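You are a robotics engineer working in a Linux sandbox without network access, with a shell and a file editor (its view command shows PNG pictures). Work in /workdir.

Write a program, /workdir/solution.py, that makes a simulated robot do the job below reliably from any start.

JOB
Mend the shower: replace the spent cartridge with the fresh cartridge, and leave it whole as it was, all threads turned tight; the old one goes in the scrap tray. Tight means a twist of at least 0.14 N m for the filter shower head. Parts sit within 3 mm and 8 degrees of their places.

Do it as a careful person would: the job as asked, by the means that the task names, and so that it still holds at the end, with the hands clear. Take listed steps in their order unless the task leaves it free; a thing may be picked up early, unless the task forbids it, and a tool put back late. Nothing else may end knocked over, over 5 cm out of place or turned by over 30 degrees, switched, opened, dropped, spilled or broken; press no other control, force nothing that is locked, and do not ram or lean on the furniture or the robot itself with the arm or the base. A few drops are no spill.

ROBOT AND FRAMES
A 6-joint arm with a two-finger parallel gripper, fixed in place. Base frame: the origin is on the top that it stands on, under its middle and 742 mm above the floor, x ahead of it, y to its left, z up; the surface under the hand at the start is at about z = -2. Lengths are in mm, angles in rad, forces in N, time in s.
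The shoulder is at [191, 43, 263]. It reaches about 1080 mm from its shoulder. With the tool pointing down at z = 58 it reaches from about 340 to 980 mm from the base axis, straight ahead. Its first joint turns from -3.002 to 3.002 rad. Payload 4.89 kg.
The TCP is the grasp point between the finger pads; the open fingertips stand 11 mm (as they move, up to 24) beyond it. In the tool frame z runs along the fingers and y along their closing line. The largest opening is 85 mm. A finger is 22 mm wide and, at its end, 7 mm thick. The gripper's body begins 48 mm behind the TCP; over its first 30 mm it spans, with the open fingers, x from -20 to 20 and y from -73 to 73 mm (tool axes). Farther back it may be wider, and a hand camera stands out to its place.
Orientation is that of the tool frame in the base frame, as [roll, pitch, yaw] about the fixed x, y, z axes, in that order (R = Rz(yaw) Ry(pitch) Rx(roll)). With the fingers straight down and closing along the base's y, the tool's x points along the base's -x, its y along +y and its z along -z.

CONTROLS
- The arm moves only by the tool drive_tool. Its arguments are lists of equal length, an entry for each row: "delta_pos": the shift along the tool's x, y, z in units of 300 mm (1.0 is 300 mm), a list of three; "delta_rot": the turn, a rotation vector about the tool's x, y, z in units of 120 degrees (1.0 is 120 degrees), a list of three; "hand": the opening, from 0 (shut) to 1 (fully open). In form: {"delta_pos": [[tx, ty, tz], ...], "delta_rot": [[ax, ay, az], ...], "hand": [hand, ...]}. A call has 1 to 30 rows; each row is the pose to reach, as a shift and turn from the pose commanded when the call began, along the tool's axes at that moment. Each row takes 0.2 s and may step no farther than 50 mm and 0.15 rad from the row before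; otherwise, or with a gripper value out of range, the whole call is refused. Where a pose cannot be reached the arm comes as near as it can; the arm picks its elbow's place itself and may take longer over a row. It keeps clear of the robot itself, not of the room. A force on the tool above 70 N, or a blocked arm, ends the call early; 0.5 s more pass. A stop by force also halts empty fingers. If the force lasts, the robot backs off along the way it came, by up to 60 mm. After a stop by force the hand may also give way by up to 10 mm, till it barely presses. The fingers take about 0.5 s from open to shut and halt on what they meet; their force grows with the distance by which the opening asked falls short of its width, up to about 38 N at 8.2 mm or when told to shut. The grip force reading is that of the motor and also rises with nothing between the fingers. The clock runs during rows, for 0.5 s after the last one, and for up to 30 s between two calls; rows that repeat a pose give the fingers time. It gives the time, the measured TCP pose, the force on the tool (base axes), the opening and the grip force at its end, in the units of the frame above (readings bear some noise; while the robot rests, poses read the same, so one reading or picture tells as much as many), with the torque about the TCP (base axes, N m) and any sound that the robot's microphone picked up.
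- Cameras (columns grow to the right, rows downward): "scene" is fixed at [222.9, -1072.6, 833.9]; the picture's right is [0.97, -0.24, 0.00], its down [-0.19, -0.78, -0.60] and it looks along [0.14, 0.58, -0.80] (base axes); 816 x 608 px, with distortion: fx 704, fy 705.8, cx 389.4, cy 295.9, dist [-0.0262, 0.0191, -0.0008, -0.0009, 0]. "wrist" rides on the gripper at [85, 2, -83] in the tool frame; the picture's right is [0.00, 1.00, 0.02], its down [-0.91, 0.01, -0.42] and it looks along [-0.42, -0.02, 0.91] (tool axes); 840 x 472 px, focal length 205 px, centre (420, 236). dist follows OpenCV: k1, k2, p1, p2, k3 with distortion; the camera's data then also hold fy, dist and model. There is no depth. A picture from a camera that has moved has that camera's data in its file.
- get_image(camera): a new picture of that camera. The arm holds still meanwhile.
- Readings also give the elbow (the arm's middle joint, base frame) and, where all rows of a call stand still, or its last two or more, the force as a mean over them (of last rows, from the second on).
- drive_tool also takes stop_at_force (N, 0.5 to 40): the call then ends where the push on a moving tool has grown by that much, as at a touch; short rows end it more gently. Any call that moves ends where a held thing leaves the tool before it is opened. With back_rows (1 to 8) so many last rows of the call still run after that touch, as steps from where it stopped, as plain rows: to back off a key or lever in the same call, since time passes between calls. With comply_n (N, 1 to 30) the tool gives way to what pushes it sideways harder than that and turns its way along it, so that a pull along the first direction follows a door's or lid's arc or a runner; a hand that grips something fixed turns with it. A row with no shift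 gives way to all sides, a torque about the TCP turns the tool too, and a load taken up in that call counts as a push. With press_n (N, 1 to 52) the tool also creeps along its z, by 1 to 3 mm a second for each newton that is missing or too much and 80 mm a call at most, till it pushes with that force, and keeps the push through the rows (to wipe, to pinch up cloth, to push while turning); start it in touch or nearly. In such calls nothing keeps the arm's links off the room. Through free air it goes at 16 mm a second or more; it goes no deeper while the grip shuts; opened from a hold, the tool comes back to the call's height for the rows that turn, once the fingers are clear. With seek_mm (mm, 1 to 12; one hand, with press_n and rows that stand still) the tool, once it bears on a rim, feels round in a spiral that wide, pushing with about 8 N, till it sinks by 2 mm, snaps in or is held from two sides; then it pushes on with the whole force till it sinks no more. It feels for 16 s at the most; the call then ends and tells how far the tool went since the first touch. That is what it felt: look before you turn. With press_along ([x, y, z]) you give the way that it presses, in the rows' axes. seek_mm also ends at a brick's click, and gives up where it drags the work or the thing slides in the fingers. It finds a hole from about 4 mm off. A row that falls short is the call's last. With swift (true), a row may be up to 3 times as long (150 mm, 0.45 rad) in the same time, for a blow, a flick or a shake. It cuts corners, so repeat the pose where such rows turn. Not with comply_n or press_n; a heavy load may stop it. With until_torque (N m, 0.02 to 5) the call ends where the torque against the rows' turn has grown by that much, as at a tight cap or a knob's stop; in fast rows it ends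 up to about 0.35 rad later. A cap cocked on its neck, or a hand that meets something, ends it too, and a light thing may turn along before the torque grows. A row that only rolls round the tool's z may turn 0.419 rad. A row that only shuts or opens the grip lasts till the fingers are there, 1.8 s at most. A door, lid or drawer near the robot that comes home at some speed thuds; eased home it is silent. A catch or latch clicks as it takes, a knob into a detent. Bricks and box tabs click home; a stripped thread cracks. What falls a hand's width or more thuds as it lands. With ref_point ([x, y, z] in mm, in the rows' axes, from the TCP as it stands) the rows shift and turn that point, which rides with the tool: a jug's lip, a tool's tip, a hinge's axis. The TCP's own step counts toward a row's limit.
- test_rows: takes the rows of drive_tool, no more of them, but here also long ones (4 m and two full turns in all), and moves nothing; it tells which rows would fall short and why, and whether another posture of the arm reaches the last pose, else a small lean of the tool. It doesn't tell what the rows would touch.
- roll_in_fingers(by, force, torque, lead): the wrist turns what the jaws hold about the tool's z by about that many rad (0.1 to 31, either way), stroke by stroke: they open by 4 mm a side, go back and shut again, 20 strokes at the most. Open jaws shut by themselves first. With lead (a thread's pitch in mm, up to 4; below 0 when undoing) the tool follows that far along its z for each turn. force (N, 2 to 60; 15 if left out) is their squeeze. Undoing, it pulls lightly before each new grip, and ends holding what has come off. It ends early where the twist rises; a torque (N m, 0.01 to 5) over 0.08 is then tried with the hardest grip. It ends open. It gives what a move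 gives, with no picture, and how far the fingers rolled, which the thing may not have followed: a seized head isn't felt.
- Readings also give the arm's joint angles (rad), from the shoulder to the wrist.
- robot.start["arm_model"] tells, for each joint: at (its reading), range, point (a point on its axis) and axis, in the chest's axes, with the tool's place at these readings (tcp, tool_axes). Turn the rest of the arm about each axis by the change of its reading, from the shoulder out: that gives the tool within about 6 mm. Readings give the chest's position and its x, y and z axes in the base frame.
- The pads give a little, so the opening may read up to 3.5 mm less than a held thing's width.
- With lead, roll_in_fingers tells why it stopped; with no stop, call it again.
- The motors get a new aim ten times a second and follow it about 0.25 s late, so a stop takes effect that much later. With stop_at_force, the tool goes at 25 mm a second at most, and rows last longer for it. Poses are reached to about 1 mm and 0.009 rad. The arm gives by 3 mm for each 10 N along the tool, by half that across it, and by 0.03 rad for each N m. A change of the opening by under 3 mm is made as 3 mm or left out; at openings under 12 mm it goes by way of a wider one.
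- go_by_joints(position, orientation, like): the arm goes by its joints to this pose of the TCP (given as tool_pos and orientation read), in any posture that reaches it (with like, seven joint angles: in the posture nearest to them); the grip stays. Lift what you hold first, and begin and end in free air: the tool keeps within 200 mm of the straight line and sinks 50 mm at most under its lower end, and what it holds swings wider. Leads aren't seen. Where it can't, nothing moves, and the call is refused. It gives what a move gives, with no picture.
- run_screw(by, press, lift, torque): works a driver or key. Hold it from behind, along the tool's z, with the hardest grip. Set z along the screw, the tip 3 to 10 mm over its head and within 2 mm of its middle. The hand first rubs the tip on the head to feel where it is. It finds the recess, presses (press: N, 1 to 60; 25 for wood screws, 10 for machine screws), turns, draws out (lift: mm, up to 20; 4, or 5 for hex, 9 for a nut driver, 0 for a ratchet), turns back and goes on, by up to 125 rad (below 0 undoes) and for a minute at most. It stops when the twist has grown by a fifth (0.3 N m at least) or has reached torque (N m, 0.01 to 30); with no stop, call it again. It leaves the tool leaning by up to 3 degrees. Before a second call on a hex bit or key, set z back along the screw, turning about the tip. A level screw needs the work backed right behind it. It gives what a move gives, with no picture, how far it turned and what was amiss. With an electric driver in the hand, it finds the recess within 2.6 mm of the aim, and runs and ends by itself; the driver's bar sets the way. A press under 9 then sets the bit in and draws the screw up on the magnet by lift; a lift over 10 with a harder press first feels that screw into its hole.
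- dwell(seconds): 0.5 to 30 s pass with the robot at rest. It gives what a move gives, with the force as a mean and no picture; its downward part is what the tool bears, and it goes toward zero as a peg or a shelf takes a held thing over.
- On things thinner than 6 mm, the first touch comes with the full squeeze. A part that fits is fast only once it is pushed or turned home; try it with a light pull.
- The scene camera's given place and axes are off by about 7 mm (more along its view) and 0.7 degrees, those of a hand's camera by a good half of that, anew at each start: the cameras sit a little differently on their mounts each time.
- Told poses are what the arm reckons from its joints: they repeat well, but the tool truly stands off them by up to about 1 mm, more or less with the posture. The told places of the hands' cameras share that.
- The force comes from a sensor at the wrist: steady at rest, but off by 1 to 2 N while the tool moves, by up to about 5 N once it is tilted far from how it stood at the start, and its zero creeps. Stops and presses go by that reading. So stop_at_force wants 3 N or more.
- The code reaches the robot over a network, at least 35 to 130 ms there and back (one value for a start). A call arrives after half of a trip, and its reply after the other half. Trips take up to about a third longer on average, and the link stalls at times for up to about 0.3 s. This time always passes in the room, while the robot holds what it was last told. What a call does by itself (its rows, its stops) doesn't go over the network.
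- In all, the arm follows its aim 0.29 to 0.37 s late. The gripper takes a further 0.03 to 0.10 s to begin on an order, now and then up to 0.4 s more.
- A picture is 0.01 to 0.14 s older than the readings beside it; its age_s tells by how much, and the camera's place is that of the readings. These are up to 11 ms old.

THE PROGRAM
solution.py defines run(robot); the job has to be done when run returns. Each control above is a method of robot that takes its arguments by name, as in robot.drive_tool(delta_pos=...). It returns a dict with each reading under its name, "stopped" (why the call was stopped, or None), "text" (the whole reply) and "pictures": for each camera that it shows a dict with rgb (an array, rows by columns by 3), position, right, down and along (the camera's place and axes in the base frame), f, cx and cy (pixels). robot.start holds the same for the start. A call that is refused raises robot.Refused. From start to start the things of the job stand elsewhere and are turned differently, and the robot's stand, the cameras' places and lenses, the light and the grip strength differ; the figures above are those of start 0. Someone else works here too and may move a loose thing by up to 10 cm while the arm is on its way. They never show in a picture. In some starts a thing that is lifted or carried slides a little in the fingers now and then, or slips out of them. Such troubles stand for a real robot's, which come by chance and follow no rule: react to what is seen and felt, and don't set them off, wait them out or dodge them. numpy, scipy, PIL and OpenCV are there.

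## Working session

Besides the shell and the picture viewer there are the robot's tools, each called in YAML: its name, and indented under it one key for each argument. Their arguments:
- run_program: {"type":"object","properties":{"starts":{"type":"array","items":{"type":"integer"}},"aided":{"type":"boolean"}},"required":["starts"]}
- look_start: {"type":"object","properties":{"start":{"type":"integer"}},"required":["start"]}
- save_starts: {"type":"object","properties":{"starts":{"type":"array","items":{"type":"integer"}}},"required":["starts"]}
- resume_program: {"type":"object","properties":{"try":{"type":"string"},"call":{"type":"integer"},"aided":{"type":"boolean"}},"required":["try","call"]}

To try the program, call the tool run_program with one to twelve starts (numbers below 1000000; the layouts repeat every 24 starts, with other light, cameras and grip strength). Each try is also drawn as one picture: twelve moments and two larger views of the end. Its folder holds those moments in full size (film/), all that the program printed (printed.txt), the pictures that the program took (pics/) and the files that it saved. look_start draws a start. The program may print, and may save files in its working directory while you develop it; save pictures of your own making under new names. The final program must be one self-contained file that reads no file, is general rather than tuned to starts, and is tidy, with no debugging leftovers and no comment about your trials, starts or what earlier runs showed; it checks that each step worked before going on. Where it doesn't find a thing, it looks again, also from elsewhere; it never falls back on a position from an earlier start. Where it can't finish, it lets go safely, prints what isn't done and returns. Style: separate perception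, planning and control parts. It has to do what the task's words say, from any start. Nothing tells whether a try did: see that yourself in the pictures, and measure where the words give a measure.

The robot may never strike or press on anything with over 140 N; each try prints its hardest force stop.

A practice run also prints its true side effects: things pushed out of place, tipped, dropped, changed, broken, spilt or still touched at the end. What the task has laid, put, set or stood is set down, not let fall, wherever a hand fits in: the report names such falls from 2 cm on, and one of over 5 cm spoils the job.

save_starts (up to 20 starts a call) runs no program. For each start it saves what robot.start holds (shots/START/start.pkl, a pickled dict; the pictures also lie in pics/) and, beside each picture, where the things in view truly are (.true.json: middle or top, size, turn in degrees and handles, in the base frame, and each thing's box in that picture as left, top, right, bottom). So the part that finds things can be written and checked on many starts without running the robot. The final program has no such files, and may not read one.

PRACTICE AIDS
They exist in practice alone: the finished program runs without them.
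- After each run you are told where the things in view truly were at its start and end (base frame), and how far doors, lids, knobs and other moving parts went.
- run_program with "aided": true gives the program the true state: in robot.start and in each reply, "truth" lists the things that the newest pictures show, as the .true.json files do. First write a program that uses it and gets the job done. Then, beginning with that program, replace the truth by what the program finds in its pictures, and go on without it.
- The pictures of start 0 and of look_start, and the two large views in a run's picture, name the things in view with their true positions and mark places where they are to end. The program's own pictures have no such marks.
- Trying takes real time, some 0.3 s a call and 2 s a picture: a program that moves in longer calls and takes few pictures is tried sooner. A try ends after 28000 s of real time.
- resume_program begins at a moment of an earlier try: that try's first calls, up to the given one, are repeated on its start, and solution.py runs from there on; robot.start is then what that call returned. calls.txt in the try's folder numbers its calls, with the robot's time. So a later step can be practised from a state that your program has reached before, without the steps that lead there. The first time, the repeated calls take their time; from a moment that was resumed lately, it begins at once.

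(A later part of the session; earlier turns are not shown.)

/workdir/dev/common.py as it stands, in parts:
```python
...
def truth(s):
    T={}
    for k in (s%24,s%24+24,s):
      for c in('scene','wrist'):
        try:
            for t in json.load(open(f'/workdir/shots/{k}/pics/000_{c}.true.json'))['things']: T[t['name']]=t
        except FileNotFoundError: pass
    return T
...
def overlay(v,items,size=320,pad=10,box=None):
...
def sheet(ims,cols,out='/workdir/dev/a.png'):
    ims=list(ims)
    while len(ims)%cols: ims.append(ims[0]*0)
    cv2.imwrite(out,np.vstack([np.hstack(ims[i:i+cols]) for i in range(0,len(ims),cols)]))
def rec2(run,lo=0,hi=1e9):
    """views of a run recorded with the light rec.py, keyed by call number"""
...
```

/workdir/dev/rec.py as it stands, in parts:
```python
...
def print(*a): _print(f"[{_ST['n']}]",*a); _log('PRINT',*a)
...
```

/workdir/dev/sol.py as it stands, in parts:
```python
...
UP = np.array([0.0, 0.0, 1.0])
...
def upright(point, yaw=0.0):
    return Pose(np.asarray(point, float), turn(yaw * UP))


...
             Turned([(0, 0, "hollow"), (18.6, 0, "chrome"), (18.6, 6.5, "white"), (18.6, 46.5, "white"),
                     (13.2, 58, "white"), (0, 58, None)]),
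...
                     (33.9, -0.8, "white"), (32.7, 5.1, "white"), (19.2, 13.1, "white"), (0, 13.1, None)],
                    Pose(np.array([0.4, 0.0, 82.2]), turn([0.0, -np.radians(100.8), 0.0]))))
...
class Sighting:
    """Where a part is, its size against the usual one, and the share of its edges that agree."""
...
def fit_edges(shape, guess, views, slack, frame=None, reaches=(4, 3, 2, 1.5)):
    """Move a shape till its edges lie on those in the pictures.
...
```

```bash
cd /workdir && cat src/55_plan.py && cat dev/rec.py dev/drop.py dev/common.py dev/sm.py
```

```text
@dataclass(frozen=True)
class Grip:
    """How a part is held: at which level on it, how far beyond the TCP, with which openings, from how many sides."""
    level: float
    depth: float
    width: float
    spare: float
    squeeze: float
    sides: int = 24

    def tool_on(self, part, scale, side, lean):
        return part @ Pose(scale * self.level * UP, pointing_down(side, lean)) @ upright(-self.depth * UP)


# The first grip of each part is the usual one; the others get at it where it lies awkwardly.
CARTRIDGE_GRIPS = [Grip(74.0, 16.0, 22.4, 20.0, 22.0), Grip(74.0, 16.0, 22.4, 9.0, 22.0),
                   Grip(42.0, 16.0, 22.4, 9.0, 22.0)]
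GRIPS = {FRESH: CARTRIDGE_GRIPS, SPENT: CARTRIDGE_GRIPS,
         CAP: [Grip(6.5, 19.5, 23.5, 18.0, 3.0), Grip(6.5, 19.5, 23.5, 8.0, 3.0)],
         HEAD: [Grip(82.2, 5.0, 67.5, 20.0, 67.0, sides=2), Grip(28.0, 10.0, 36.8, 14.0, 36.0)]}


@dataclass(frozen=True)
class Load:
    """A part in the fingers; hold is its pose in the tool frame."""
    shape: Shape
    grip: Grip
    hold: Pose

    @staticmethod
    def taken(shape, grip, part, tool):
        """The load that a part becomes when the fingers shut on it and centre it."""
        seen = tool.inverse() @ part
        contact = seen.apply(grip.level * UP)
        hold = seen.turned(turn_onto(seen.axis, unit(seen.axis * [1, 0, 1])), contact).shifted(-contact * [0, 1, 0])
        if shape.round:
            hold = Pose(hold.p, turn([0.0, np.arctan2(hold.axis[0], hold.axis[2]), 0.0]))
        return Load(shape, grip, hold)

    def tool_for(self, part):
        return part @ self.hold.inverse()

    def resting(self, place, scale, yaw, tilt):
        """The part's pose when set down with a level closing line; it is higher if the fingers touch first."""
        pose = self.shape.resting(place, scale, yaw, np.copysign(tilt, self.lean), np.pi / 2 - yaw_of(self.hold.R[1]))
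        return pose.raised(max(0.0, place[2] + 1.5 - lowest_tip(self.tool_for(pose), self.grip.width * scale)))

    @property
    def lean(self):
        """The tool's lean, as in pointing_down, when the part is upright."""
        return float(np.arctan2(-self.hold.axis[0], -self.hold.axis[2]))

    @property
    def fit_to_seat(self):
        return self.grip.level == GRIPS[self.shape][0].level and abs(self.lean) < 0.52


def lowest_tip(tool, opening):
    tips = [(x, y, finger_reach(opening)) for x in (-11, 11) for y in (-opening / 2 - 7, opening / 2 + 7)]
    return tool.apply(tips)[:, 2].min()


def hand_points(opening):
    """Points on the fingers, the gripper's body and its fittings, in the tool frame."""
    tip, inner = finger_reach(opening), opening / 2
    layers = [((-11, 0, 11), (inner, inner + 7), tip), ((-11, 11), (inner + 12,), tip - 18),
              ((-16, 16), (inner, inner + 26), tip - 38), ((-20, 20), (0, 25, 50, 52 + inner / 2), -48),
              ((-40, 0, 40), (0, 35), -78), ((-70, -50), (0, 22), -80), ((68, 85, 102), (0, 27), -70),
              ((115,), (0, 27), -95), ((-70, -45, 0, 45), (0, 45), -130)]
    return np.array([(x, side * y, z) for xs, ys, z in layers for x in xs for y in ys for side in (-1, 1)])


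class Planner:
    """Chooses grips, places and ways that the arm reaches and that keep clear of the scene."""

    YAWS = np.radians(np.arange(0, 360, 15))

    def __init__(self, kinematics, scene):
        self.kinematics, self.scene, self.bench = kinematics, scene, scene.bench

    def open_for(self, grip):
        return min(FULL_OPENING, grip.width * self.scene.scale + grip.spare)

    def tops(self, points, margin, stray=0.0, without=None):
        """The height of what stands under each point, grown by margin; tall things may be off by stray."""
        scene, bench = self.scene, self.bench
        along, beyond, _ = bench.leaflet.inverse().apply(points).T
        to_handle = apart(points, scene.handle) - margin - stray
        plate_depth, tray_depth = bench.plate.depth_of(points), bench.tray.depth_of(points)
        by_leaflet = (np.abs(along) < LEAFLET_WIDTH / 2 + 40 + margin) & (beyond < 300)
        by_clutter = (bench.room(points) < margin + 3) & (np.maximum(plate_depth, tray_depth) < -margin - 9)
        things = [(by_clutter, CLUTTER_LEVEL),
                  (np.abs(tray_depth - 3) < 6 + margin, TRAY_RIM_LEVEL),
                  (plate_depth > -margin, PLATE_LEVEL - 1.5),
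                  (to_handle < 42, CLAMP_LEVEL),
                  (to_handle < 19, MOUTH_LEVEL * scene.scale),
                  (by_leaflet & (beyond > 15 - margin), np.minimum(2 * (beyond + margin - 15), LEAFLET_HEIGHT))]
        tops = bench.ground(points)[:, 2]
        for covered, level in things:
            tops = np.where(covered, np.maximum(tops, bench.level + level + margin), tops)
        for shape, pose in scene.parts.items():
            if shape is not without:
                skin = scene.skin(shape, pose)
                near = cdist(points[:, :2], skin[:, :2]) < 5 + margin + stray
                tops = np.maximum(tops, np.where(near, skin[:, 2] + margin, -np.inf).max(axis=1))
        return tops

    def _points(self, tool, joints, opening, load=None):
        points = [tool.apply(hand_points(opening)), self.kinematics.underside(joints)]
        return np.vstack(points + ([self.scene.skin(load.shape, tool @ load.hold)] if load else []))

    def safe_height(self, tool, opening, load=None):
        """The TCP's lowest height over this place at which all is well clear, should things have been moved."""
        points = self._points(tool, self.kinematics.solve(tool)[0], opening, load)
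        tops = np.maximum(self.tops(points, 20.0, NUDGE_REACH), self.bench.level + CLUTTER_LEVEL + 10)
        return tool.p[2] + (tops - points[:, 2]).max()

    def route(self, start, goal, opening, load):
        """The corners of a way up, across and down."""
        z = max(start.p[2], goal.p[2])
        for _ in range(2):
            corners = [pose.raised(z - pose.p[2]) for pose in (start, goal)]
            way = corners[:1] + self.kinematics.path(*corners, 25.0)
            z = max(z, *(self.safe_height(pose, opening, load) for pose in way))
        return [pose.raised(z - pose.p[2]) for pose in (start, goal)] + [goal]

    def _best(self, options, wrist, without=None):
        """Of (cost, tool pose, grip, result), the result whose pose is in reach, clear and least crowded; or None."""
        best, least = None, np.inf
        for cost, tool, grip, result in sorted(options, key=lambda option: option[0]):
            if cost >= least:
                break
            joints, reached = self.kinematics.solve(tool)
            points = self._points(tool, joints, self.open_for(grip))
            if not reached or np.any(points[:, 2] < self.tops(points, 1.0, without=without)):
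                continue
            cost += abs(joints[-1] - wrist) + sum(np.sum(points[:, 2] < self.tops(points, margin, without=without))
                                                  for margin in (6.0, 15.0, 30.0))
            if cost < least and self.kinematics.reaches(tool.raised(self.bench.level + CARRY_LEVEL - tool.p[2])):
                best, least = result, cost
        return best

    def viewpoints(self, shape, part, wrist):
        """Two poses over a part from which the camera sees it from different sides."""
        middle = middle_of(shape, part).p
        high = at_height(middle, self.bench.level + CARRY_LEVEL + 10)
        easy = self.kinematics.easy_yaw(high)
        high = self.kinematics.within_reach(Pose(high, pointing_down(easy))).p
        place = at_height(high, self.scene.skin(shape, part)[:, 2].max() + 40)
        rolls = np.arange(-2.7, 2.8, 0.45)
        poses = [Pose(place, pointing_down(easy - roll)) for roll in rolls]
        lifts = np.maximum([self.safe_height(pose, FULL_OPENING) - place[2] for pose in poses], 0)
        sights = [np.linspace(middle, pose.apply(CAMERA_PLACE), 12)[2:] for pose in poses]
        hidden = [np.sum(sight[:, 2] < self.tops(sight, 6.0, without=shape)) for sight in sights]
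        costs = lifts / 20 + 3 * np.array(hidden) + 0.5 * np.abs(rolls - wrist)
        i = int(np.argmin(costs[:-3] + costs[3:]))
        pair = sorted((i, i + 3), key=lambda j: abs(rolls[j] - wrist))
        return [poses[j].raised(lifts[i:i + 4].max()) for j in pair]

    def lookouts(self, near):
        """Places from over which the camera covers the mat and the table before it, the nearest first."""
        mat, frontward = self.bench.mat, -self.bench.leaflet.R[:, 1]
        places = [mat.centre + along * heading(mat.yaw) + across * frontward
                  for across in (0, 240) for along in (-360, -120, 120, 360)]
        return [near] + sorted(places, key=lambda place: apart(place, near))

    def grip(self, shape, part, wrist, misfit):
        """The grip and the tool's pose to take a part; misfit(load) tells how badly a hold suits what comes next."""
        scene = self.scene
        floor = scene.over_handle(MOUTH_LEVEL + 2).p[2] if scene.on_handle(part) else -np.inf
        floor = max(floor, scene.skin(shape, part)[:, 2].min(), self.bench.ground(middle_of(shape, part).p)[2]) + 2
        options = []
        for (rank, grip), lean in product(enumerate(GRIPS[shape]), np.radians(9.25) * np.arange(-19, 20)):
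            for side in np.linspace(0, 2 * np.pi, grip.sides, endpoint=False):
                tool = grip.tool_on(part, scene.scale, side, lean)
                tilt, slope = np.pi - tool.tilt, abs(tool.R[2, 1])
                short = max(0.0, floor - min(lowest_tip(tool, width) for width in (grip.width, self.open_for(grip))))
                if tilt < 1.03 and slope < 0.55 and short < 3 + grip.width / 5:
                    tool = tool.raised(short)
                    cost = misfit(Load.taken(shape, grip, part, tool)) + 60 * rank + 10 * tilt + 100 * slope
                    options.append((cost, tool, grip, (grip, tool)))
        choice = self._best(options, wrist, shape)
        if choice is None:
            raise Trouble(f"the hand cannot get at the {shape.name}")
        return choice

    def parking(self, load, wrist, shunned):
        """A pose for the load on bare mat with room all round: upright, or lying if the hold allows no more."""
        scene, bench = self.scene, self.bench
        spots = bench.ground(bench.grid[::4, ::4].reshape(-1, 3))
        spots = spots[(bench.mat.depth_of(spots) > 35) & (bench.room(spots) > 35)]
        spots = spots[np.abs(apart(spots, self.kinematics.base) - 615) < 275]
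        others = [scene.handle] + [middle_of(*item).p for item in scene.parts.items()] + shunned
        radius = apart(spots, self.kinematics.base)
        to_others = cdist(spots[:, :2], np.array(others)[:, :2]).min(axis=1)
        merit = (2 * np.minimum(bench.room(spots), 60) + np.minimum(to_others, 140)
                 + 0.5 * np.minimum(bench.mat.depth_of(spots), 80) - 0.15 * apart(spots, scene.handle)
                 + 0.5 * np.minimum(-bench.leaflet.inverse().apply(spots)[:, 1], 130)
                 - 0.5 * np.abs(radius - np.clip(radius, 420, 810)))
        tilts = (0.0, 0.45, np.pi / 2, np.pi) if load.shape is CAP else (0.0, np.pi / 2)
        for tilt, i in product(tilts, np.argsort(-merit)[:240:5]):
            if abs(abs(load.lean) - tilt) < 1.2:
                poses = [load.resting(spots[i], scene.scale, yaw, tilt) for yaw in self.YAWS]
                pose = self._best([(self._awkwardness(load.shape, pose), load.tool_for(pose), load.grip, pose)
                                   for pose in poses], wrist)
                if pose is not None:
                    return pose
        raise Trouble(f"there is no room to put the {load.shape.name} down")

    def _awkwardness(self, shape, pose):
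        """A cost for leaving a part so that it cannot be stood up, or not be taken from both of its sides."""
        if abs(pose.axis[2]) < 0.5:
            grip = GRIPS[shape][0]
            tool = Pose(pose.apply(grip.level * UP) + 4 * UP, pointing_down(yaw_of(-pose.axis), -0.93))
            return 0.0 if self._best([(0.0, tool @ upright(-grip.depth * UP), grip, True)], 0.0) else np.inf
        if shape.round:
            return 0.0
        return 20.0 * abs(abs(wrap(pose.yaw - self.kinematics.easy_yaw(pose.p + 100 * UP), np.pi)) - 0.75)

    def unwieldiness(self, load, yaw):
        """A cost for a hold that leaves the wrist little room to screw the load on from this yaw."""
        if not load.fit_to_seat:
            return 100.0
        if load.shape.round:
            return 0.0
        joints, reached = self.kinematics.solve(load.tool_for(upright(self.scene.seat(load.shape).p, yaw)))
        return 20.0 * (joints[-1] > 1.5) if reached else 100.0

    def onto_handle(self, load, yaws, wrist):
        """The load's seated pose, at the one of these yaws that suits the hand best; or None."""
        seats = [upright(self.scene.seat(load.shape).p, yaw) for yaw in yaws]
        return self._best([(0.0, load.tool_for(seat), load.grip, seat) for seat in seats if load.fit_to_seat], wrist)

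    def _in_tray(self, load, tilt, wrist):
        tray, scene = self.bench.tray, self.scene
        middle = self.bench.ground(tray.centre)
        options = []
        for inward, footward, yaw in product((0, 15, 30), (0, 10) if tilt else (0,), tray.yaw + self.YAWS):
            pose = load.resting(middle - inward * self.kinematics.outward(middle), scene.scale, yaw, tilt)
            pose = pose.shifted(-footward * at_height(pose.axis, 0.0))
            gap = tray.depth_of(scene.skin(load.shape, pose)).min()
            if gap > 14:
                options.append((30.0 - min(gap, 30.0), load.tool_for(pose), load.grip, pose))
        return self._best(options, wrist)

    def into_tray(self, load, wrist):
        """A pose for the load in the tray: lying, with its gripped end just off the floor, else standing."""
        pose = self._in_tray(load, LAYING_TILT, wrist) or self._in_tray(load, 0.0, wrist)
        if pose is None:
            raise Trouble("the hand cannot get into the scrap tray")
        return pose

    def laying_leans(self, shape):
        """The leans of those holds in which a part can be laid in the tray."""
        grip, leans = GRIPS[shape][0], np.radians([37, 46, -46, 55, -55, 83, -83])
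        holds = [grip.tool_on(upright(np.zeros(3)), self.scene.scale, np.pi, lean).inverse() for lean in leans]
        return [lean for lean, hold in zip(leans, holds) if self._in_tray(Load(shape, grip, hold), LAYING_TILT, 0.0)]




# ---- dev tracing ----
import pickle as _pk, inspect as _insp, time as _time, traceback as _tb
np.set_printoptions(precision=1, suppress=True, linewidth=200)
_REC=[]; _T={}; _ST={'t':0,'arm':None,'n':0}
_NAMES={'shower head':'head','sieve cap':'cap','spent cartridge':'spent','fresh cartridge':'fresh'}
def _tr(shape):
    for k,t in _T.items():
        if _NAMES[shape.name] in k and 'goal' not in k: return t
def _err(shape,pose,s):
    t=_tr(shape)
    if not t or pose is None: return ''
    c=pose.apply(s*(shape.height/2 if shape is not HEAD else 58.2)*UP)
    return f"err {c-t['centre']} tilt {np.degrees(pose.tilt):.0f}/{t['tilt']}"+(f" dyaw {np.degrees(wrap(pose.yaw+np.pi/2-np.radians(t['yaw']))):.1f}" if shape is HEAD else '')
_F=open('trace.txt','w'); _print=print
def _log(*a): _print(f"[{_ST['n']} {_ST['t']:.0f}s]",*a,file=_F,flush=True)
def print(*a): _print(f"[{_ST['n']}]",*a); _log('PRINT',*a)
_note0=Arm._note
def _note(self,r):
    _note0(self,r); _ST['t']=r.get('time_s',0); _ST['arm']=self; self.reply=r; _ST['n']+=1
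    _T.update({t['name']:t for t in r.get('truth') or []})
    if r['stopped'] and 'asked' not in r['stopped']: _log('STOP',r['stopped'],r['tool_pos'],r['wrist_force'],r['opening'])
    ex={k:v for k,v in r.items() if k not in ('stopped','text','time_s','tool_pos','orientation','wrist_force','wrist_torque','opening','gripper_force','joint angles','elbow','chest position','chest axes','pictures','arm_model','truth') and 'mean' not in k and 'joints allow' not in k and 'stopped in' not in k}
    if ex: _log('   extra',ex)
Arm._note=_note
def _picture(self,camera='wrist',tag=None):
    reply = self.robot.get_image(camera=camera); _ST['n']+=1
    tag=tag or '/'.join(f.function for f in _insp.stack(0)[1:5][::-1] if f.function[0]!='<' and f.function!='w')
    _T.update({t['name']:t for t in reply.get('truth') or []})
    pic=dict(reply['pictures'][camera]); pic['rgb']=None
    _REC.append(dict(pic=pic,p=self.pose.p,R=self.pose.R,cam=camera,tag=tag,opening=self.opening,truth=reply.get('truth'),t=_ST['t'],n=_ST['n']-1))
    return View(reply["pictures"][camera], self.pose)
Arm.picture=_picture
def _wrap(cls,name,after):
    f=getattr(cls,name)
    def w(self,*a,**k):
        r=f(self,*a,**k)
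        try: after(self,r,*a,**k)
        except Exception: _tb.print_exc(file=__import__('sys').stdout)
        return r
    w.__name__=name; setattr(cls,name,w)
def _sv(h,r):
    s=h.scene; k=_T.get('clamped shower handle'); _ST['h']=h
    _log('survey scale %.3f'%s.scale,'handle',s.handle,'corr',h.correction.p,*(['err',s.handle-at_height(k['centre'],k['foot_top_z'][0]),k['size'],'plate yaw',k['yaw'],round(np.degrees(wrap(s.bench.plate.yaw-np.radians(k['yaw']),np.pi)),1),'head',_err(HEAD,s.parts[HEAD],s.scale)] if k else []))
    _ST['state']=dict(corr=(h.correction.p,h.correction.R))
_wrap(Handler,'survey',_sv)
_wrap(Scene,'find',lambda s,r,shape,views,e:_log('  find',shape.name,len(views),None if r is None else f"{r.p} moved {r.p-e.p} tilt {np.degrees(r.tilt):.0f} sup {getattr(s.confirm(shape,r,views),'support',0):.2f}",_err(shape,r or e,s.scale)))
_wrap(Scene,'search',lambda s,r,shape,views,c,reach:_log('  search',shape.name,len(views),r and f'{r.support:.2f} {_err(shape,r.pose,s.scale)}'))
_wrap(Handler,'pick',lambda h,r,shape,m:_log(' picked',shape.name,'op %.1f/%.1f'%(h.arm.opening,h.load.grip.width*h.scene.scale),'grip',GRIPS[shape].index(h.load.grip),h.arm.reply['gripper_force'],'lean %.0f'%np.degrees(h.load.lean),h.load.hold.p,_err(shape,h.arm.pose@h.load.hold,h.scene.scale)))
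_wrap(Scene,'in_hand',lambda s,r,shape,hold,v:r is not hold and _log('  SLID',shape.name,r.p-hold.p,_err(shape,v.tool@r,s.scale),'before',_err(shape,v.tool@hold,s.scale)))
_wrap(Handler,'lower',lambda h,r,target,*a,**k:_log('  lower',h.load.shape.name,r and round(r,1),(h.arm.pose@h.load.hold).p-target.p,h.arm.reply['wrist_force'],_err(h.load.shape,h.arm.pose@h.load.hold,h.scene.scale)))
_wrap(Bench,'is_bare',lambda s,r,*a:r or _log('  NOT BARE'))
_wrap(Bench,'tray_has_moved',lambda s,r,*a:r and print('TRAY MOVED'))
_wrap(Scene,'handle_has_moved',lambda s,r,*a:r and print('HANDLE MOVED'))
_TW=[]
_wrap(Arm,'roll',lambda a,r,angle,*x,**k:a.asked_opening<60 and _TW.append(f"{a.pose.p[2]%100:.1f}" if -0.15<angle<0 else f"{angle:.1f}:{a.twist}{'!' if a.stopped else ''}" if abs(angle)>0.05 else str(a.twist)))
_wrap(Repair,'_undo_head',lambda j,r:j.restarts and print('REDO'))
_wrap(Repair,'_drive_home',lambda j,r,l:_log('ASKEW %.1f'%np.degrees(wrap(j.scene.parts[HEAD].yaw+np.pi/2-j.scene.bench.plate.yaw,np.pi))))
def _step(n):
    def after(j,r):
        if r: _log('DONE',n,*_TW,*(['thread yaw %.0f undone %.1f'%(np.degrees(wrap(j.thread_yaw+np.pi/2)),j.undone)] if n=='unscrew_head' else [])); _TW.clear()
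    _wrap(Repair,n,after)
for _n in 'unscrew_head put_head_aside put_cap_aside scrap_spent_cartridge insert_fresh_cartridge refit_cap screw_head_on'.split(): _step(_n)
_run=run
def run(robot):
    t0=_time.time(); c0=_time.process_time()
    try: _run(robot)
    finally:
        _pk.dump(_REC,open('rec.pkl','wb')); _pk.dump(_ST.get('state'),open('state.pkl','wb')); _log('real %.0f cpu %.0f'%(_time.time()-t0,_time.process_time()-c0),*_TW)
        h,k=_T.get('filter shower head'),_T.get('clamped shower handle')
        if h and k: _log('END yaw off',(h['yaw']-k['yaw']+90)%180-90)

# ---- dev: injected drops ----
_D={}; _travel0=Handler.travel
def _travel(self,goal):
    if 'rng' not in _D:
        _D['rng']=np.random.default_rng(int(abs(self.arm.robot.start['tool_pos'][0])*10)); _D['n']={}
        _D['plan']=[_PLANS[i] for i in _D['rng'].permutation(len(_PLANS))[:_COUNT]]
    step=[f.function for f in _insp.stack(0) if f.function in _D['plan']]
    if self.load is None or not step: return _travel0(self,goal)
    _D['plan'].remove(step[0]); a=self.arm; poses=[]; last=a.pose
    for c in self.planner.route(a.pose,goal,a.opening,self.load)[:2]: poses+=a.kinematics.path(last,c,40.)+[c]; last=c
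    k=_D['rng'].integers(min(3,len(poses)-1),min(len(poses),18)); rows=[a.pose.inverse()@p for p in (poses+[last]*3)[:k+3]]
    h=a.asked_opening/85
    a._note(a.robot.drive_tool(delta_pos=[(r.p/300).tolist() for r in rows],delta_rot=[(rotvec_of(r.R)/np.radians(120)).tolist() for r in rows],hand=[h]*k+[min(1,(a.opening+9)/85)]*2+[h]))
    raise Trouble('injected drop in '+step[0])
Handler.travel=_travel
_PLANS='put_head_aside put_cap_aside scrap_spent_cartridge insert_fresh_cartridge refit_cap screw_head_on put_head_aside insert_fresh_cartridge'.split(); _COUNT=2
import pickle,json,numpy as np,cv2,glob,sys
np.set_printoptions(precision=2, suppress=True, linewidth=200)
def load(s): return pickle.load(open(f'/workdir/shots/{s}/start.pkl','rb'))
def truth(s):
    T={}
    for k in (s%24,s%24+24,s):
      for c in('scene','wrist'):
        try:
            for t in json.load(open(f'/workdir/shots/{k}/pics/000_{c}.true.json'))['things']: T[t['name']]=t
        except FileNotFoundError: pass
    return T
def rec(run):
    from sol import View,Pose
    R=pickle.load(open(glob.glob(f'/workdir/runs/{run}/rec.pkl')[0],'rb')); V=[]
    for r in R:
        v=View(r['pic'],Pose(r['p'],r['R'])); v.tag=r['tag']; v.truth={t['name']:t for t in r['truth'] or []}; v.opening=r['opening']; V.append(v)
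    return V
def png(f,corr):
    from sol import View
    d=json.load(open(f[:-4]+'.json')); d['rgb']=cv2.imread(f)[...,::-1].copy(); v=View(d); v.camera=v.told@corr; return v
def overlay(v,items,size=320,pad=10,box=None):
    pts=[v.project(s.pose.apply(s.scale*sh.edges(s.pose.inverse().apply(v.camera.p)/s.scale)[0])) for sh,s in items]
    a=np.vstack(pts) if box is None else np.array(box); c=(a.min(0)+a.max(0))/2; h=min(300,(a.max(0)-a.min(0)).max()/2+pad); k=size/(2*h)
    M=np.array([[k,0,size/2-k*c[0]],[0,k,size/2-k*c[1]]]); im=cv2.warpAffine(v.rgb[...,::-1],M,(size,size),flags=cv2.INTER_CUBIC)
    im=cv2.convertScaleAbs(im,alpha=min(2.5,235/max(1,np.percentile(im,99))))
    for P,col in zip(pts,[(255,0,255),(0,255,0),(0,255,255),(255,255,0)]):
        for p,u in zip(P,v.unhidden(P)):
            if u and np.abs(p).max()<1e4: cv2.circle(im,tuple(np.round(M@[*p,1]).astype(int).tolist()),1,col,-1)
    return im
def sheet(ims,cols,out='/workdir/dev/a.png'):
    ims=list(ims)
    while len(ims)%cols: ims.append(ims[0]*0)
    cv2.imwrite(out,np.vstack([np.hstack(ims[i:i+cols]) for i in range(0,len(ims),cols)]))
def rec2(run,lo=0,hi=1e9):
    """views of a run recorded with the light rec.py, keyed by call number"""
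    from sol import View,Pose
    d=glob.glob(f'/workdir/runs/{run}')[-1]; R=pickle.load(open(d+'/rec.pkl','rb')); st=pickle.load(open(d+'/state.pkl','rb'))
    files=sorted(glob.glob(d+'/pics/*.png'),key=lambda f:int(f.split('/')[-1].split('_')[0]))[2:]; V={}
    for r,f in zip(R,files):
        if not lo<=r['n']<=hi: continue
        pic=dict(r['pic']); pic['rgb']=cv2.imread(f)[...,::-1].copy()
        v=View(pic,Pose(r['p'],r['R'])); v.tag=r['tag']; v.truth={t['name']:t for t in r['truth'] or []}; v.opening=r['opening']; v.file=f; v.cam=r['cam']
        if st and r['cam']=='wrist': v.mount(Pose(*st['corr']),r['opening'])
        V[r['n']]=v
    return V
def world(run):
    """(planner, views) rebuilt from a run's survey"""
    import sol,os,re
    from sol import Bench,Scene,Planner,Kinematics,calibrate,guess_mat,FRESH
    V=rec2(run,0,40); n=int(re.search(r'start(\d+)',run).group(1))
    sv=[v for v in V.values() if v.tag.endswith('survey/_pictures_from')][:12]
    rough=guess_mat([v for v in V.values() if '_find_mat' in v.tag][-1])
    corr,pts=calibrate(sv); b=Bench([v.mount(corr,85) for v in sv],pts,rough); b=Bench(sv,pts,b.mat)
    s=Scene(b,sv[-4:]); pass
    s.parts[FRESH]=next(filter(None,(s.search(FRESH,[v],b.mat.centre,b.mat.length/2) for v in sv[::-1]))).pose
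    return Planner(Kinematics(load(n%24)),s),V
def cached(run):
    import os,sol
    f=f'/workdir/dev/cache/{run}.pkl'; os.makedirs('/workdir/dev/cache',exist_ok=True)
    if not os.path.exists(f):
        P,_=world(run); P.scene.parts={k.name:v for k,v in P.scene.parts.items()}; pickle.dump(P,open(f,'wb'))
    P=pickle.load(open(f,'rb')); S={s.name:s for s in (sol.HEAD,sol.FRESH)}; P.scene.parts={S[k]:v for k,v in P.scene.parts.items()}
    P.kinematics=sol.Kinematics(load(int(run.split('start')[1])%24)); return P
def scatter(x,y,cols,label,W=360,H=260):
    im=np.full((H,W,3),255,np.uint8); fx=lambda v:int(35+(v-x.min())/np.ptp(x)*(W-45)); fy=lambda v:int(H-20-(v-y.min())/np.ptp(y)*(H-35))
    for t in np.linspace(0,1,6):
        a,b=x.min()+t*np.ptp(x),y.min()+t*np.ptp(y); cv2.line(im,(fx(a),0),(fx(a),H),(225,)*3); cv2.line(im,(0,fy(b)),(W,fy(b)),(225,)*3)
        cv2.putText(im,'%.3g'%a,(fx(a)-18,H-4),0,.33,0); cv2.putText(im,'%.3g'%b,(0,fy(b)),0,.33,0)
    for a,b,c in zip(x,y,cols): cv2.circle(im,(fx(a),fy(b)),2,[(0,170,0),(0,170,255),(0,0,255),(255,0,0)][int(c)],-1)
    cv2.putText(im,label,(40,10),0,.45,0); return im
import sys,re,glob
for r in sorted(glob.glob(f'/workdir/runs/{sys.argv[1]}_start*')):
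    t=open(r+'/trace.txt').read(); g=lambda p:re.findall(p,t)
    sup=sorted((float(b),a) for a,b in g(r'find (\w+) .* sup ([\d.]+)'))[:2]
    print(r.split('start')[1],'askew',*g(r'ASKEW (\S+)'),'end',*g(r'END yaw off (.*)'),'| tw',*g(r'DONE screw.* (\S+)'),'| low',*g(r'lower \w+ \w+ (\S+)'),'| sup',*[f'{a}:{b}' for b,a in sup],'| srch',*[a+':'+b for a,b in g(r'search (\w+) \w+ \d (\S+)')][:8],'| slid',*g(r'SLID (\w+)'),'| real',*g(r'real (\d+)'))
```

```bash
cd /workdir && ls runs | tail -32 && ls runs/029_start39 && head -30 runs/029_start39/trace.txt && cat runs/029_start39/printed.txt | head -30; df -h . | tail -1
```

```text
023_start29
023_start30
023_start31
023_start37
023_start41
023_start42
023_start45
023_start59
024_start25
024_start26
024_start28
024_start30
024_start31
024_start32
024_start33
024_start34
024_start41
024_start42
025_start25
026_start25
027_start25
028_start25
029_start25
029_start36
029_start38
029_start39
029_start40
029_start43
029_start46
029_start47
029_start48
029_start50
calls.txt
film
film.png
pics
printed.txt
rec.pkl
solution.py
state.pkl
trace.txt
[32 60s] PRINT Trying again: the head is not seen on the handle.
[65 135s] PRINT Trying again: the head is not seen on the handle.
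[98 210s]   search fresh cartridge 8 None
[108 263s]   search fresh cartridge 4 None
[118 302s]   search fresh cartridge 4 None
[128 341s]   search fresh cartridge 4 1.08 err [-0.3 -0.3  0.8] tilt 0/0
[138 379s]   search fresh cartridge 4 None
[148 421s]   search fresh cartridge 4 1.07 err [-0.7 -0.2  0.3] tilt 0/0
[158 461s]   search fresh cartridge 4 None
[168 502s]   search fresh cartridge 4 1.22 err [-0.4 -0.   0. ] tilt 0/0
[168 502s] survey scale 1.038 handle [ 341.4 -354.1    2.3] corr [0.2 0.3 0.5] err [-0.6 -0.1  0.3] [148.0, 109.0, 114.0] plate yaw -147.0 -0.6 head err [-0.6 -0.1 -1.9] tilt 0/0 dyaw 4.2
[172 513s]   find shower head 2 [ 341.9 -353.8  109.1] moved [0.5 0.3 1.4] tilt 0 sup 1.02 err [-0.1  0.2 -0.5] tilt 0/0 dyaw -0.2
[239 609s] DONE unscrew_head -3.6:-0.01 -3.1:-0.03 -2.2:-0.01 4.6 4.7 4.8 4.9 4.9 5.0 5.6 5.5 5.5 5.6 5.7 5.8 5.8 5.9 5.9 6.0 6.3 6.3 6.4 6.4 6.5 6.6 6.6 6.7 6.7 6.8 6.8 6.8 6.4 6.4 6.5 6.5 6.6 6.7 6.7 6.8 6.8 8.0 9.0 10.6 11.8 thread yaw -107 undone 14.7
[244 620s]   lower shower head 0.3 [-0.3 -0.3  0.3] [0.1, -0.1, 0.8] err [-0.  -0.3 -0. ] tilt 0/0 dyaw 0.1
[250 630s]   find shower head 2 [ 343.7 -497.9    2.6] moved [-0.5  0.3  0.3] tilt 0 sup 1.03 err [-0.3  0.1  0. ] tilt 0/0 dyaw 0.1
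[250 630s] DONE put_head_aside
[254 638s]   find sieve cap 2 [ 341.3 -353.9  135.1] moved [-0.6 -0.1  0.4] tilt 0 sup 1.38 err [-0.7  0.1 -0.2] tilt 0/0
[260 647s]  picked sieve cap op 24.4/24.4 grip 0 17.3 lean -0 [-0.6 -0.  26.3] err [ 0.2  0.2 -0.2] tilt 0/0
[266 660s]   lower sieve cap -0.9 [ 0.   0.1 -0.9] [-0.3, -0.6, 0.5] err [-0.8 -0.1  0.1] tilt 0/0
[273 672s]   find sieve cap 2 [ 328.4 -625.9    1.5] moved [ 0.2  0.2 -0.8] tilt 0 sup 1.34 err [-0.6  0.1  0.2] tilt 0/0
[273 672s] DONE put_cap_aside
[277 680s]   find spent cartridge 2 [ 341.3 -353.6   51.2] moved [-0.6  0.2  0.7] tilt 0 sup 1.32 err [-0.7  0.4 -0.6] tilt 0/0
[283 692s]  picked spent cartridge op 23.8/23.3 grip 0 44.0 lean 37 [48.5 -0.  80.8] err [-0.7  0.4 -0.6] tilt 0/0
[285 701s]    extra {'heard': 'thud'}
[285 701s] PRINT Trying again: injected drop in scrap_spent_cartridge.
[297 725s]   search spent cartridge 4 1.15 err [-0.1 -1.2  0.3] tilt 91/90
[301 746s]   find spent cartridge 2 [ 578.1 -569.1    4.7] moved [ 1.4 -0.9 -2.4] tilt 89 sup 1.07 err [ 0.8 -2.2 -0.8] tilt 89/90
[310 767s] PRINT Trying again: the hand cannot get at the spent cartridge.
[315 780s]   find spent cartridge 2 [ 578.5 -569.9    3.7] moved [ 0.4 -0.8 -1. ] tilt 90 sup 1.06 err [ 1.2 -3.1 -2. ] tilt 90/90
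[324 801s] PRINT Trying again: the hand cannot get at the spent cartridge.
[32] Trying again: the head is not seen on the handle.
[65] Trying again: the head is not seen on the handle.
[285] Trying again: injected drop in scrap_spent_cartridge.
[310] Trying again: the hand cannot get at the spent cartridge.
[324] Trying again: the hand cannot get at the spent cartridge.
[338] Trying again: the hand cannot get at the spent cartridge.
[352] Trying again: the hand cannot get at the spent cartridge.
[366] Stopped because the hand cannot get at the spent cartridge. Not done: scrap spent cartridge, insert fresh cartridge, refit cap, screw head on.
/dev/vda        252G  4.4G   77G   6% /
```

```bash
cd /workdir && cat > dev/t39.py <<'E'
from common import *
import sol,sys
from sol import *
run=sys.argv[1]
V=rec2(run,0,int(sys.argv[2]))
sv=[v for v in V.values() if v.tag.endswith('survey/_pictures_from')]
ims=[]
for k in range(0,len(sv),8):
    vs=sv[k:k+8]
    T=vs[-1].truth; h=[v.truth['filter shower head'] for v in vs if 'filter shower head' in v.truth][0]
    s=float(sys.argv[3])
    foot=np.array(h['centre'])-s*58.2*UP
    fits=[fit_edges(HEAD,Sighting(upright(foot,np.radians(h['yaw'])-np.pi/2+f),s),vs[-4:],[1,1,1,0,0,.03,.005],reaches=(2,1.5)) for f in (0,np.pi)]
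    print([f.support for f in fits],fits[0].pose.p-foot)
    if k==0: ims+=[overlay(v,[(HEAD,fits[0])],size=280,pad=30) for v in vs[-4:]]
sheet(ims,4)
print(sv[0].file,sv[4].file)
E
PYTHONPATH=dev python dev/t39.py 029_start39 100 1.038; cat src/30_shapes.py | sed -n 1,132p
```

```text
class Turned:
    """A solid of revolution. Its outline runs from foot to top as (radius, height, colour onward)."""

    def __init__(self, outline, place=upright([0, 0, 0])):
        self.r, self.z = np.array([corner[:2] for corner in outline], float).T
        self.colours = np.array([corner[2] for corner in outline[:-1]])
        self.normals = unit(np.column_stack([np.diff(self.z), -np.diff(self.r)]))
        self.place = place

    def contains(self, points, margin):
        local = self.place.inverse().apply(points)
        radius = np.hypot(local[..., 0], local[..., 1])
        z = local[..., 2]
        return (radius < np.interp(z, self.z + 1e-6 * np.arange(len(self.z)), self.r, -99, -99) + margin)

    def edges(self, eye):
        """Points and tangents of the lines that show from the eye: rims, stripes and flanks."""
        eye = self.place.inverse().apply(eye)
        distance, toward = np.hypot(*eye[:2]), yaw_of(eye)
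        points, tangents = [], []
        for i in range(1, len(self.r) - 1):
            angles = toward + np.linspace(-np.pi, np.pi, int(20 + 2 * self.r[i]), endpoint=False)
            facing = [n[0] * (distance * np.cos(angles - toward) - self.r[i]) + n[1] * (eye[2] - self.z[i]) > 0
                      for n in self.normals[i - 1:i + 1]]
            stripe = self.colours[i - 1] != self.colours[i]
            angles = angles[facing[0] | facing[1] if stripe else facing[0] ^ facing[1]]
            c, s = np.cos(angles), np.sin(angles)
            points.append(np.column_stack([self.r[i] * c, self.r[i] * s, 0 * c + self.z[i]]))
            tangents.append(np.column_stack([-s, c, 0 * c]))
        for i, n in enumerate(self.normals):
            reach = n[0] * self.r[i] - n[1] * (eye[2] - self.z[i])
            if abs(reach) < n[0] * distance:
                for side in (-1, 1):
                    out = heading(toward + side * np.arccos(reach / (n[0] * distance)))
                    a, b = (self.r[j] * out + self.z[j] * UP for j in (i, i + 1))
                    count = int(np.linalg.norm(b - a) / 2.5)
                    points.append(a + (np.arange(count)[:, None] + 0.5) / max(count, 1) * (b - a))
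                    tangents.append(np.tile(unit(b - a), (count, 1)))
        return self.place.apply(np.vstack(points)), np.vstack(tangents) @ self.place.R.T

    def skin(self, spacing):
        """Points spread over the surface, with their normals and colours."""
        for i, n in enumerate(self.normals):
            count = int(np.hypot(self.r[i + 1] - self.r[i], self.z[i + 1] - self.z[i]) / spacing + 0.4)
            for share in (np.arange(count) + 0.5) / max(count, 1):
                r, z = (a[i] + share * (a[i + 1] - a[i]) for a in (self.r, self.z))
                for angle in np.linspace(0, 2 * np.pi, int(3 + 6 * r / spacing), endpoint=False):
                    out = heading(angle)
                    yield self.place.apply(r * out + z * UP), self.place.R @ (n[0] * out + n[1] * UP), self.colours[i]


class Shape:
    """A part made of solids of revolution, at its usual size, with its foot at the origin."""

    def __init__(self, name, marks, rests, *solids):
        """marks are the colours to know it by, the main one last; rests are the tilts it can lie at."""
        self.name, self.marks, self.rests, self.solids = name, marks, np.radians(rests), solids
        self.round = len(solids) == 1
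        skin = [spot for solid in solids for spot in solid.skin(solids[0].r.max() / 4)]
        self.skin, self.normals, self.colours = (np.array(column) for column in zip(*skin))
        self.height = self.skin[:, 2].max()
        self.width = 2 * solids[0].r.max()
        self.sunk = -np.inf

    def reversal(self, scale):
        """The half turn after which the shape looks most like itself."""
        if not self.round:
            return upright(np.zeros(3), np.pi)
        body = self.solids[0]
        return Pose(scale * body.z[body.r > 0.9 * body.r.max()].max() * UP, turn([np.pi, 0.0, 0.0]))

    def sunk_by(self, depth):
        """The same shape, of which only the part above this depth shows."""
        shape = copy(self)
        shape.sunk = depth
        return shape

    def contains(self, points, margin=-0.3):
        return np.any([solid.contains(points, margin) for solid in self.solids], axis=0)

    def _in_sight(self, points, eye):
        sight = points[:, None] + unit(eye - points)[:, None] * np.geomspace(1, 130, 36)[:, None]
        return ~self.contains(sight).any(axis=1) & (points[:, 2] > self.sunk)

    def edges(self, eye):
        points, tangents = (np.vstack(a) for a in zip(*(solid.edges(eye) for solid in self.solids)))
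        seen = self._in_sight(points, eye)
        return points[seen], tangents[seen]

    def front(self, eye, colour):
        """Some of the skin's points of this colour that the eye sees."""
        points = self.skin[(self.colours == colour) & (np.sum(unit(eye - self.skin) * self.normals, axis=1) > 0.3)]
        points = points[::len(points) // 50 + 1]
        return points[self._in_sight(points, eye)]

    def halo(self, eye):
        """Points that the eye sees just outside the shape."""
        outward = unit(np.array([heading(a) for a in np.linspace(0, 2 * np.pi, 25)]) @ turn_onto(UP, unit(eye)).T)
        skin = self.skin[self.skin[:, 2] > self.sunk]
        loop = skin[np.argmax(skin @ outward.T, axis=0)] + 5 * outward
        run = np.r_[0, np.cumsum(np.linalg.norm(np.diff(loop, axis=0), axis=1))]
        return np.column_stack([np.interp(np.linspace(0, run[-1], 40), run, column) for column in loop.T])

    def resting(self, place, scale, yaw=0.0, tilt=0.0, spin=0.0):
        """The pose in which it touches the level of place, with its middle over place."""
        rotation = turn(yaw * UP) @ turn([0.0, tilt, 0.0]) @ turn(spin * UP)
        middle = rotation @ (self.height / 2 * UP)
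        return Pose(place - scale * at_height(middle, (self.skin @ rotation[2]).min()), rotation)


def cartridge(body, trim):
    return Turned([(0, 0, trim), (11.4, 0, trim), (11.4, 11, body), (11.4, 73, trim), (11.4, 79.9, body),
                   (11.4, 81.2, body), (7.3, 81.2, trim), (7.3, 87, trim), (0, 87, None)])


FRESH = Shape("fresh cartridge", ["blue", "white"], [0, 90], cartridge("white", "blue"))
SPENT = Shape("spent cartridge", ["brown"], [0, 90], cartridge("brown", "brown"))
CAP = Shape("sieve cap", ["mesh", "orange"], [0, 90, 180],
            Turned([(0, 0, "orange"), (7.9, 0, "hollow"), (8.0, 0, "orange"), (11.8, 0, "orange"), (11.8, 12.1, "orange"),
                    (11.1, 12.8, "orange"), (8.4, 12.8, "mesh"), (0, 12.8, None)]))
HANDLE = Shape("handle", ["white"], [0],
               Turned([(15.1, 55, "white"), (17.7, 99.4, "white"), (15.0, 99.4, "white"),
                       (15.0, MOUTH_LEVEL, "white"), (11.6, MOUTH_LEVEL, "hollow"), (0, MOUTH_LEVEL, None)]))
HEAD = Shape("shower head", ["face", "white"], [0, 96, -96],
             Turned([(0, 0, "hollow"), (18.6, 0, "chrome"), (18.6, 6.5, "white"), (18.6, 46.5, "white"),
                     (13.2, 58, "white"), (0, 58, None)]),
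             Turned([(0, -10.3, "face"), (30.1, -10.3, "white"), (32.5, -10.3, "white"), (33.9, -8.9, "white"),
                     (33.9, -0.8, "white"), (32.7, 5.1, "white"), (19.2, 13.1, "white"), (0, 13.1, None)],
                    Pose(np.array([0.4, 0.0, 82.2]), turn([0.0, -np.radians(100.8), 0.0]))))
SEAT_LEVELS = {FRESH: 46.5, SPENT: 46.5, CAP: 127.6, HEAD: 99.5}

Traceback (most recent call last):
  File "/workdir/dev/t39.py", line 1, in <module>
    from common import *
  File "/workdir/dev/common.py", line 1, in <module>
    import pickle,json,numpy as np,cv2,glob,sys
ModuleNotFoundError: No module named 'cv2'
```

View /workdir/dev/a.png

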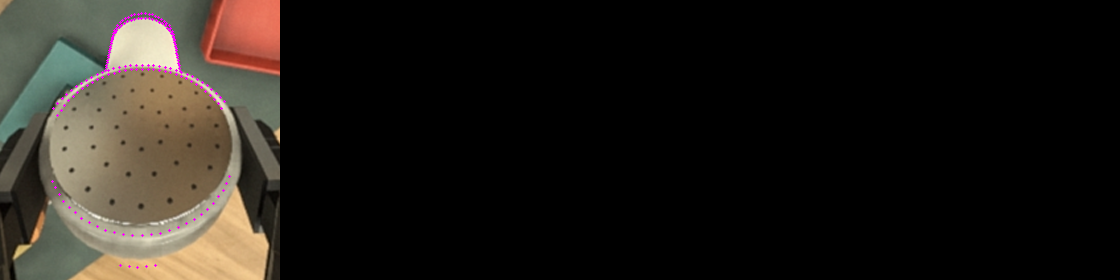

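```bash
cd /workdir && echo $PYTHONPATH && python dev/t39.py 029_start39 100 1.038
```

```text
[0.8683544303797468, 0.45251396648044695] [-0.47  0.02 -1.06]
[0.9067961165048544, 0.540625] [-0.54 -0.37 -0.69]
[0.7647058823529411, 0.3893528183716075] [-0.24  0.07 -1.56]
[0.8753315649867374, 0.46808510638297873] [-0.45  0.03 -1.06]
[0.8132911392405063, 0.3951781970649895] [-0.45  0.05 -1.57]
/workdir/runs/029_start39/pics/009_wrist.png /workdir/runs/029_start39/pics/020_wrist.png
```

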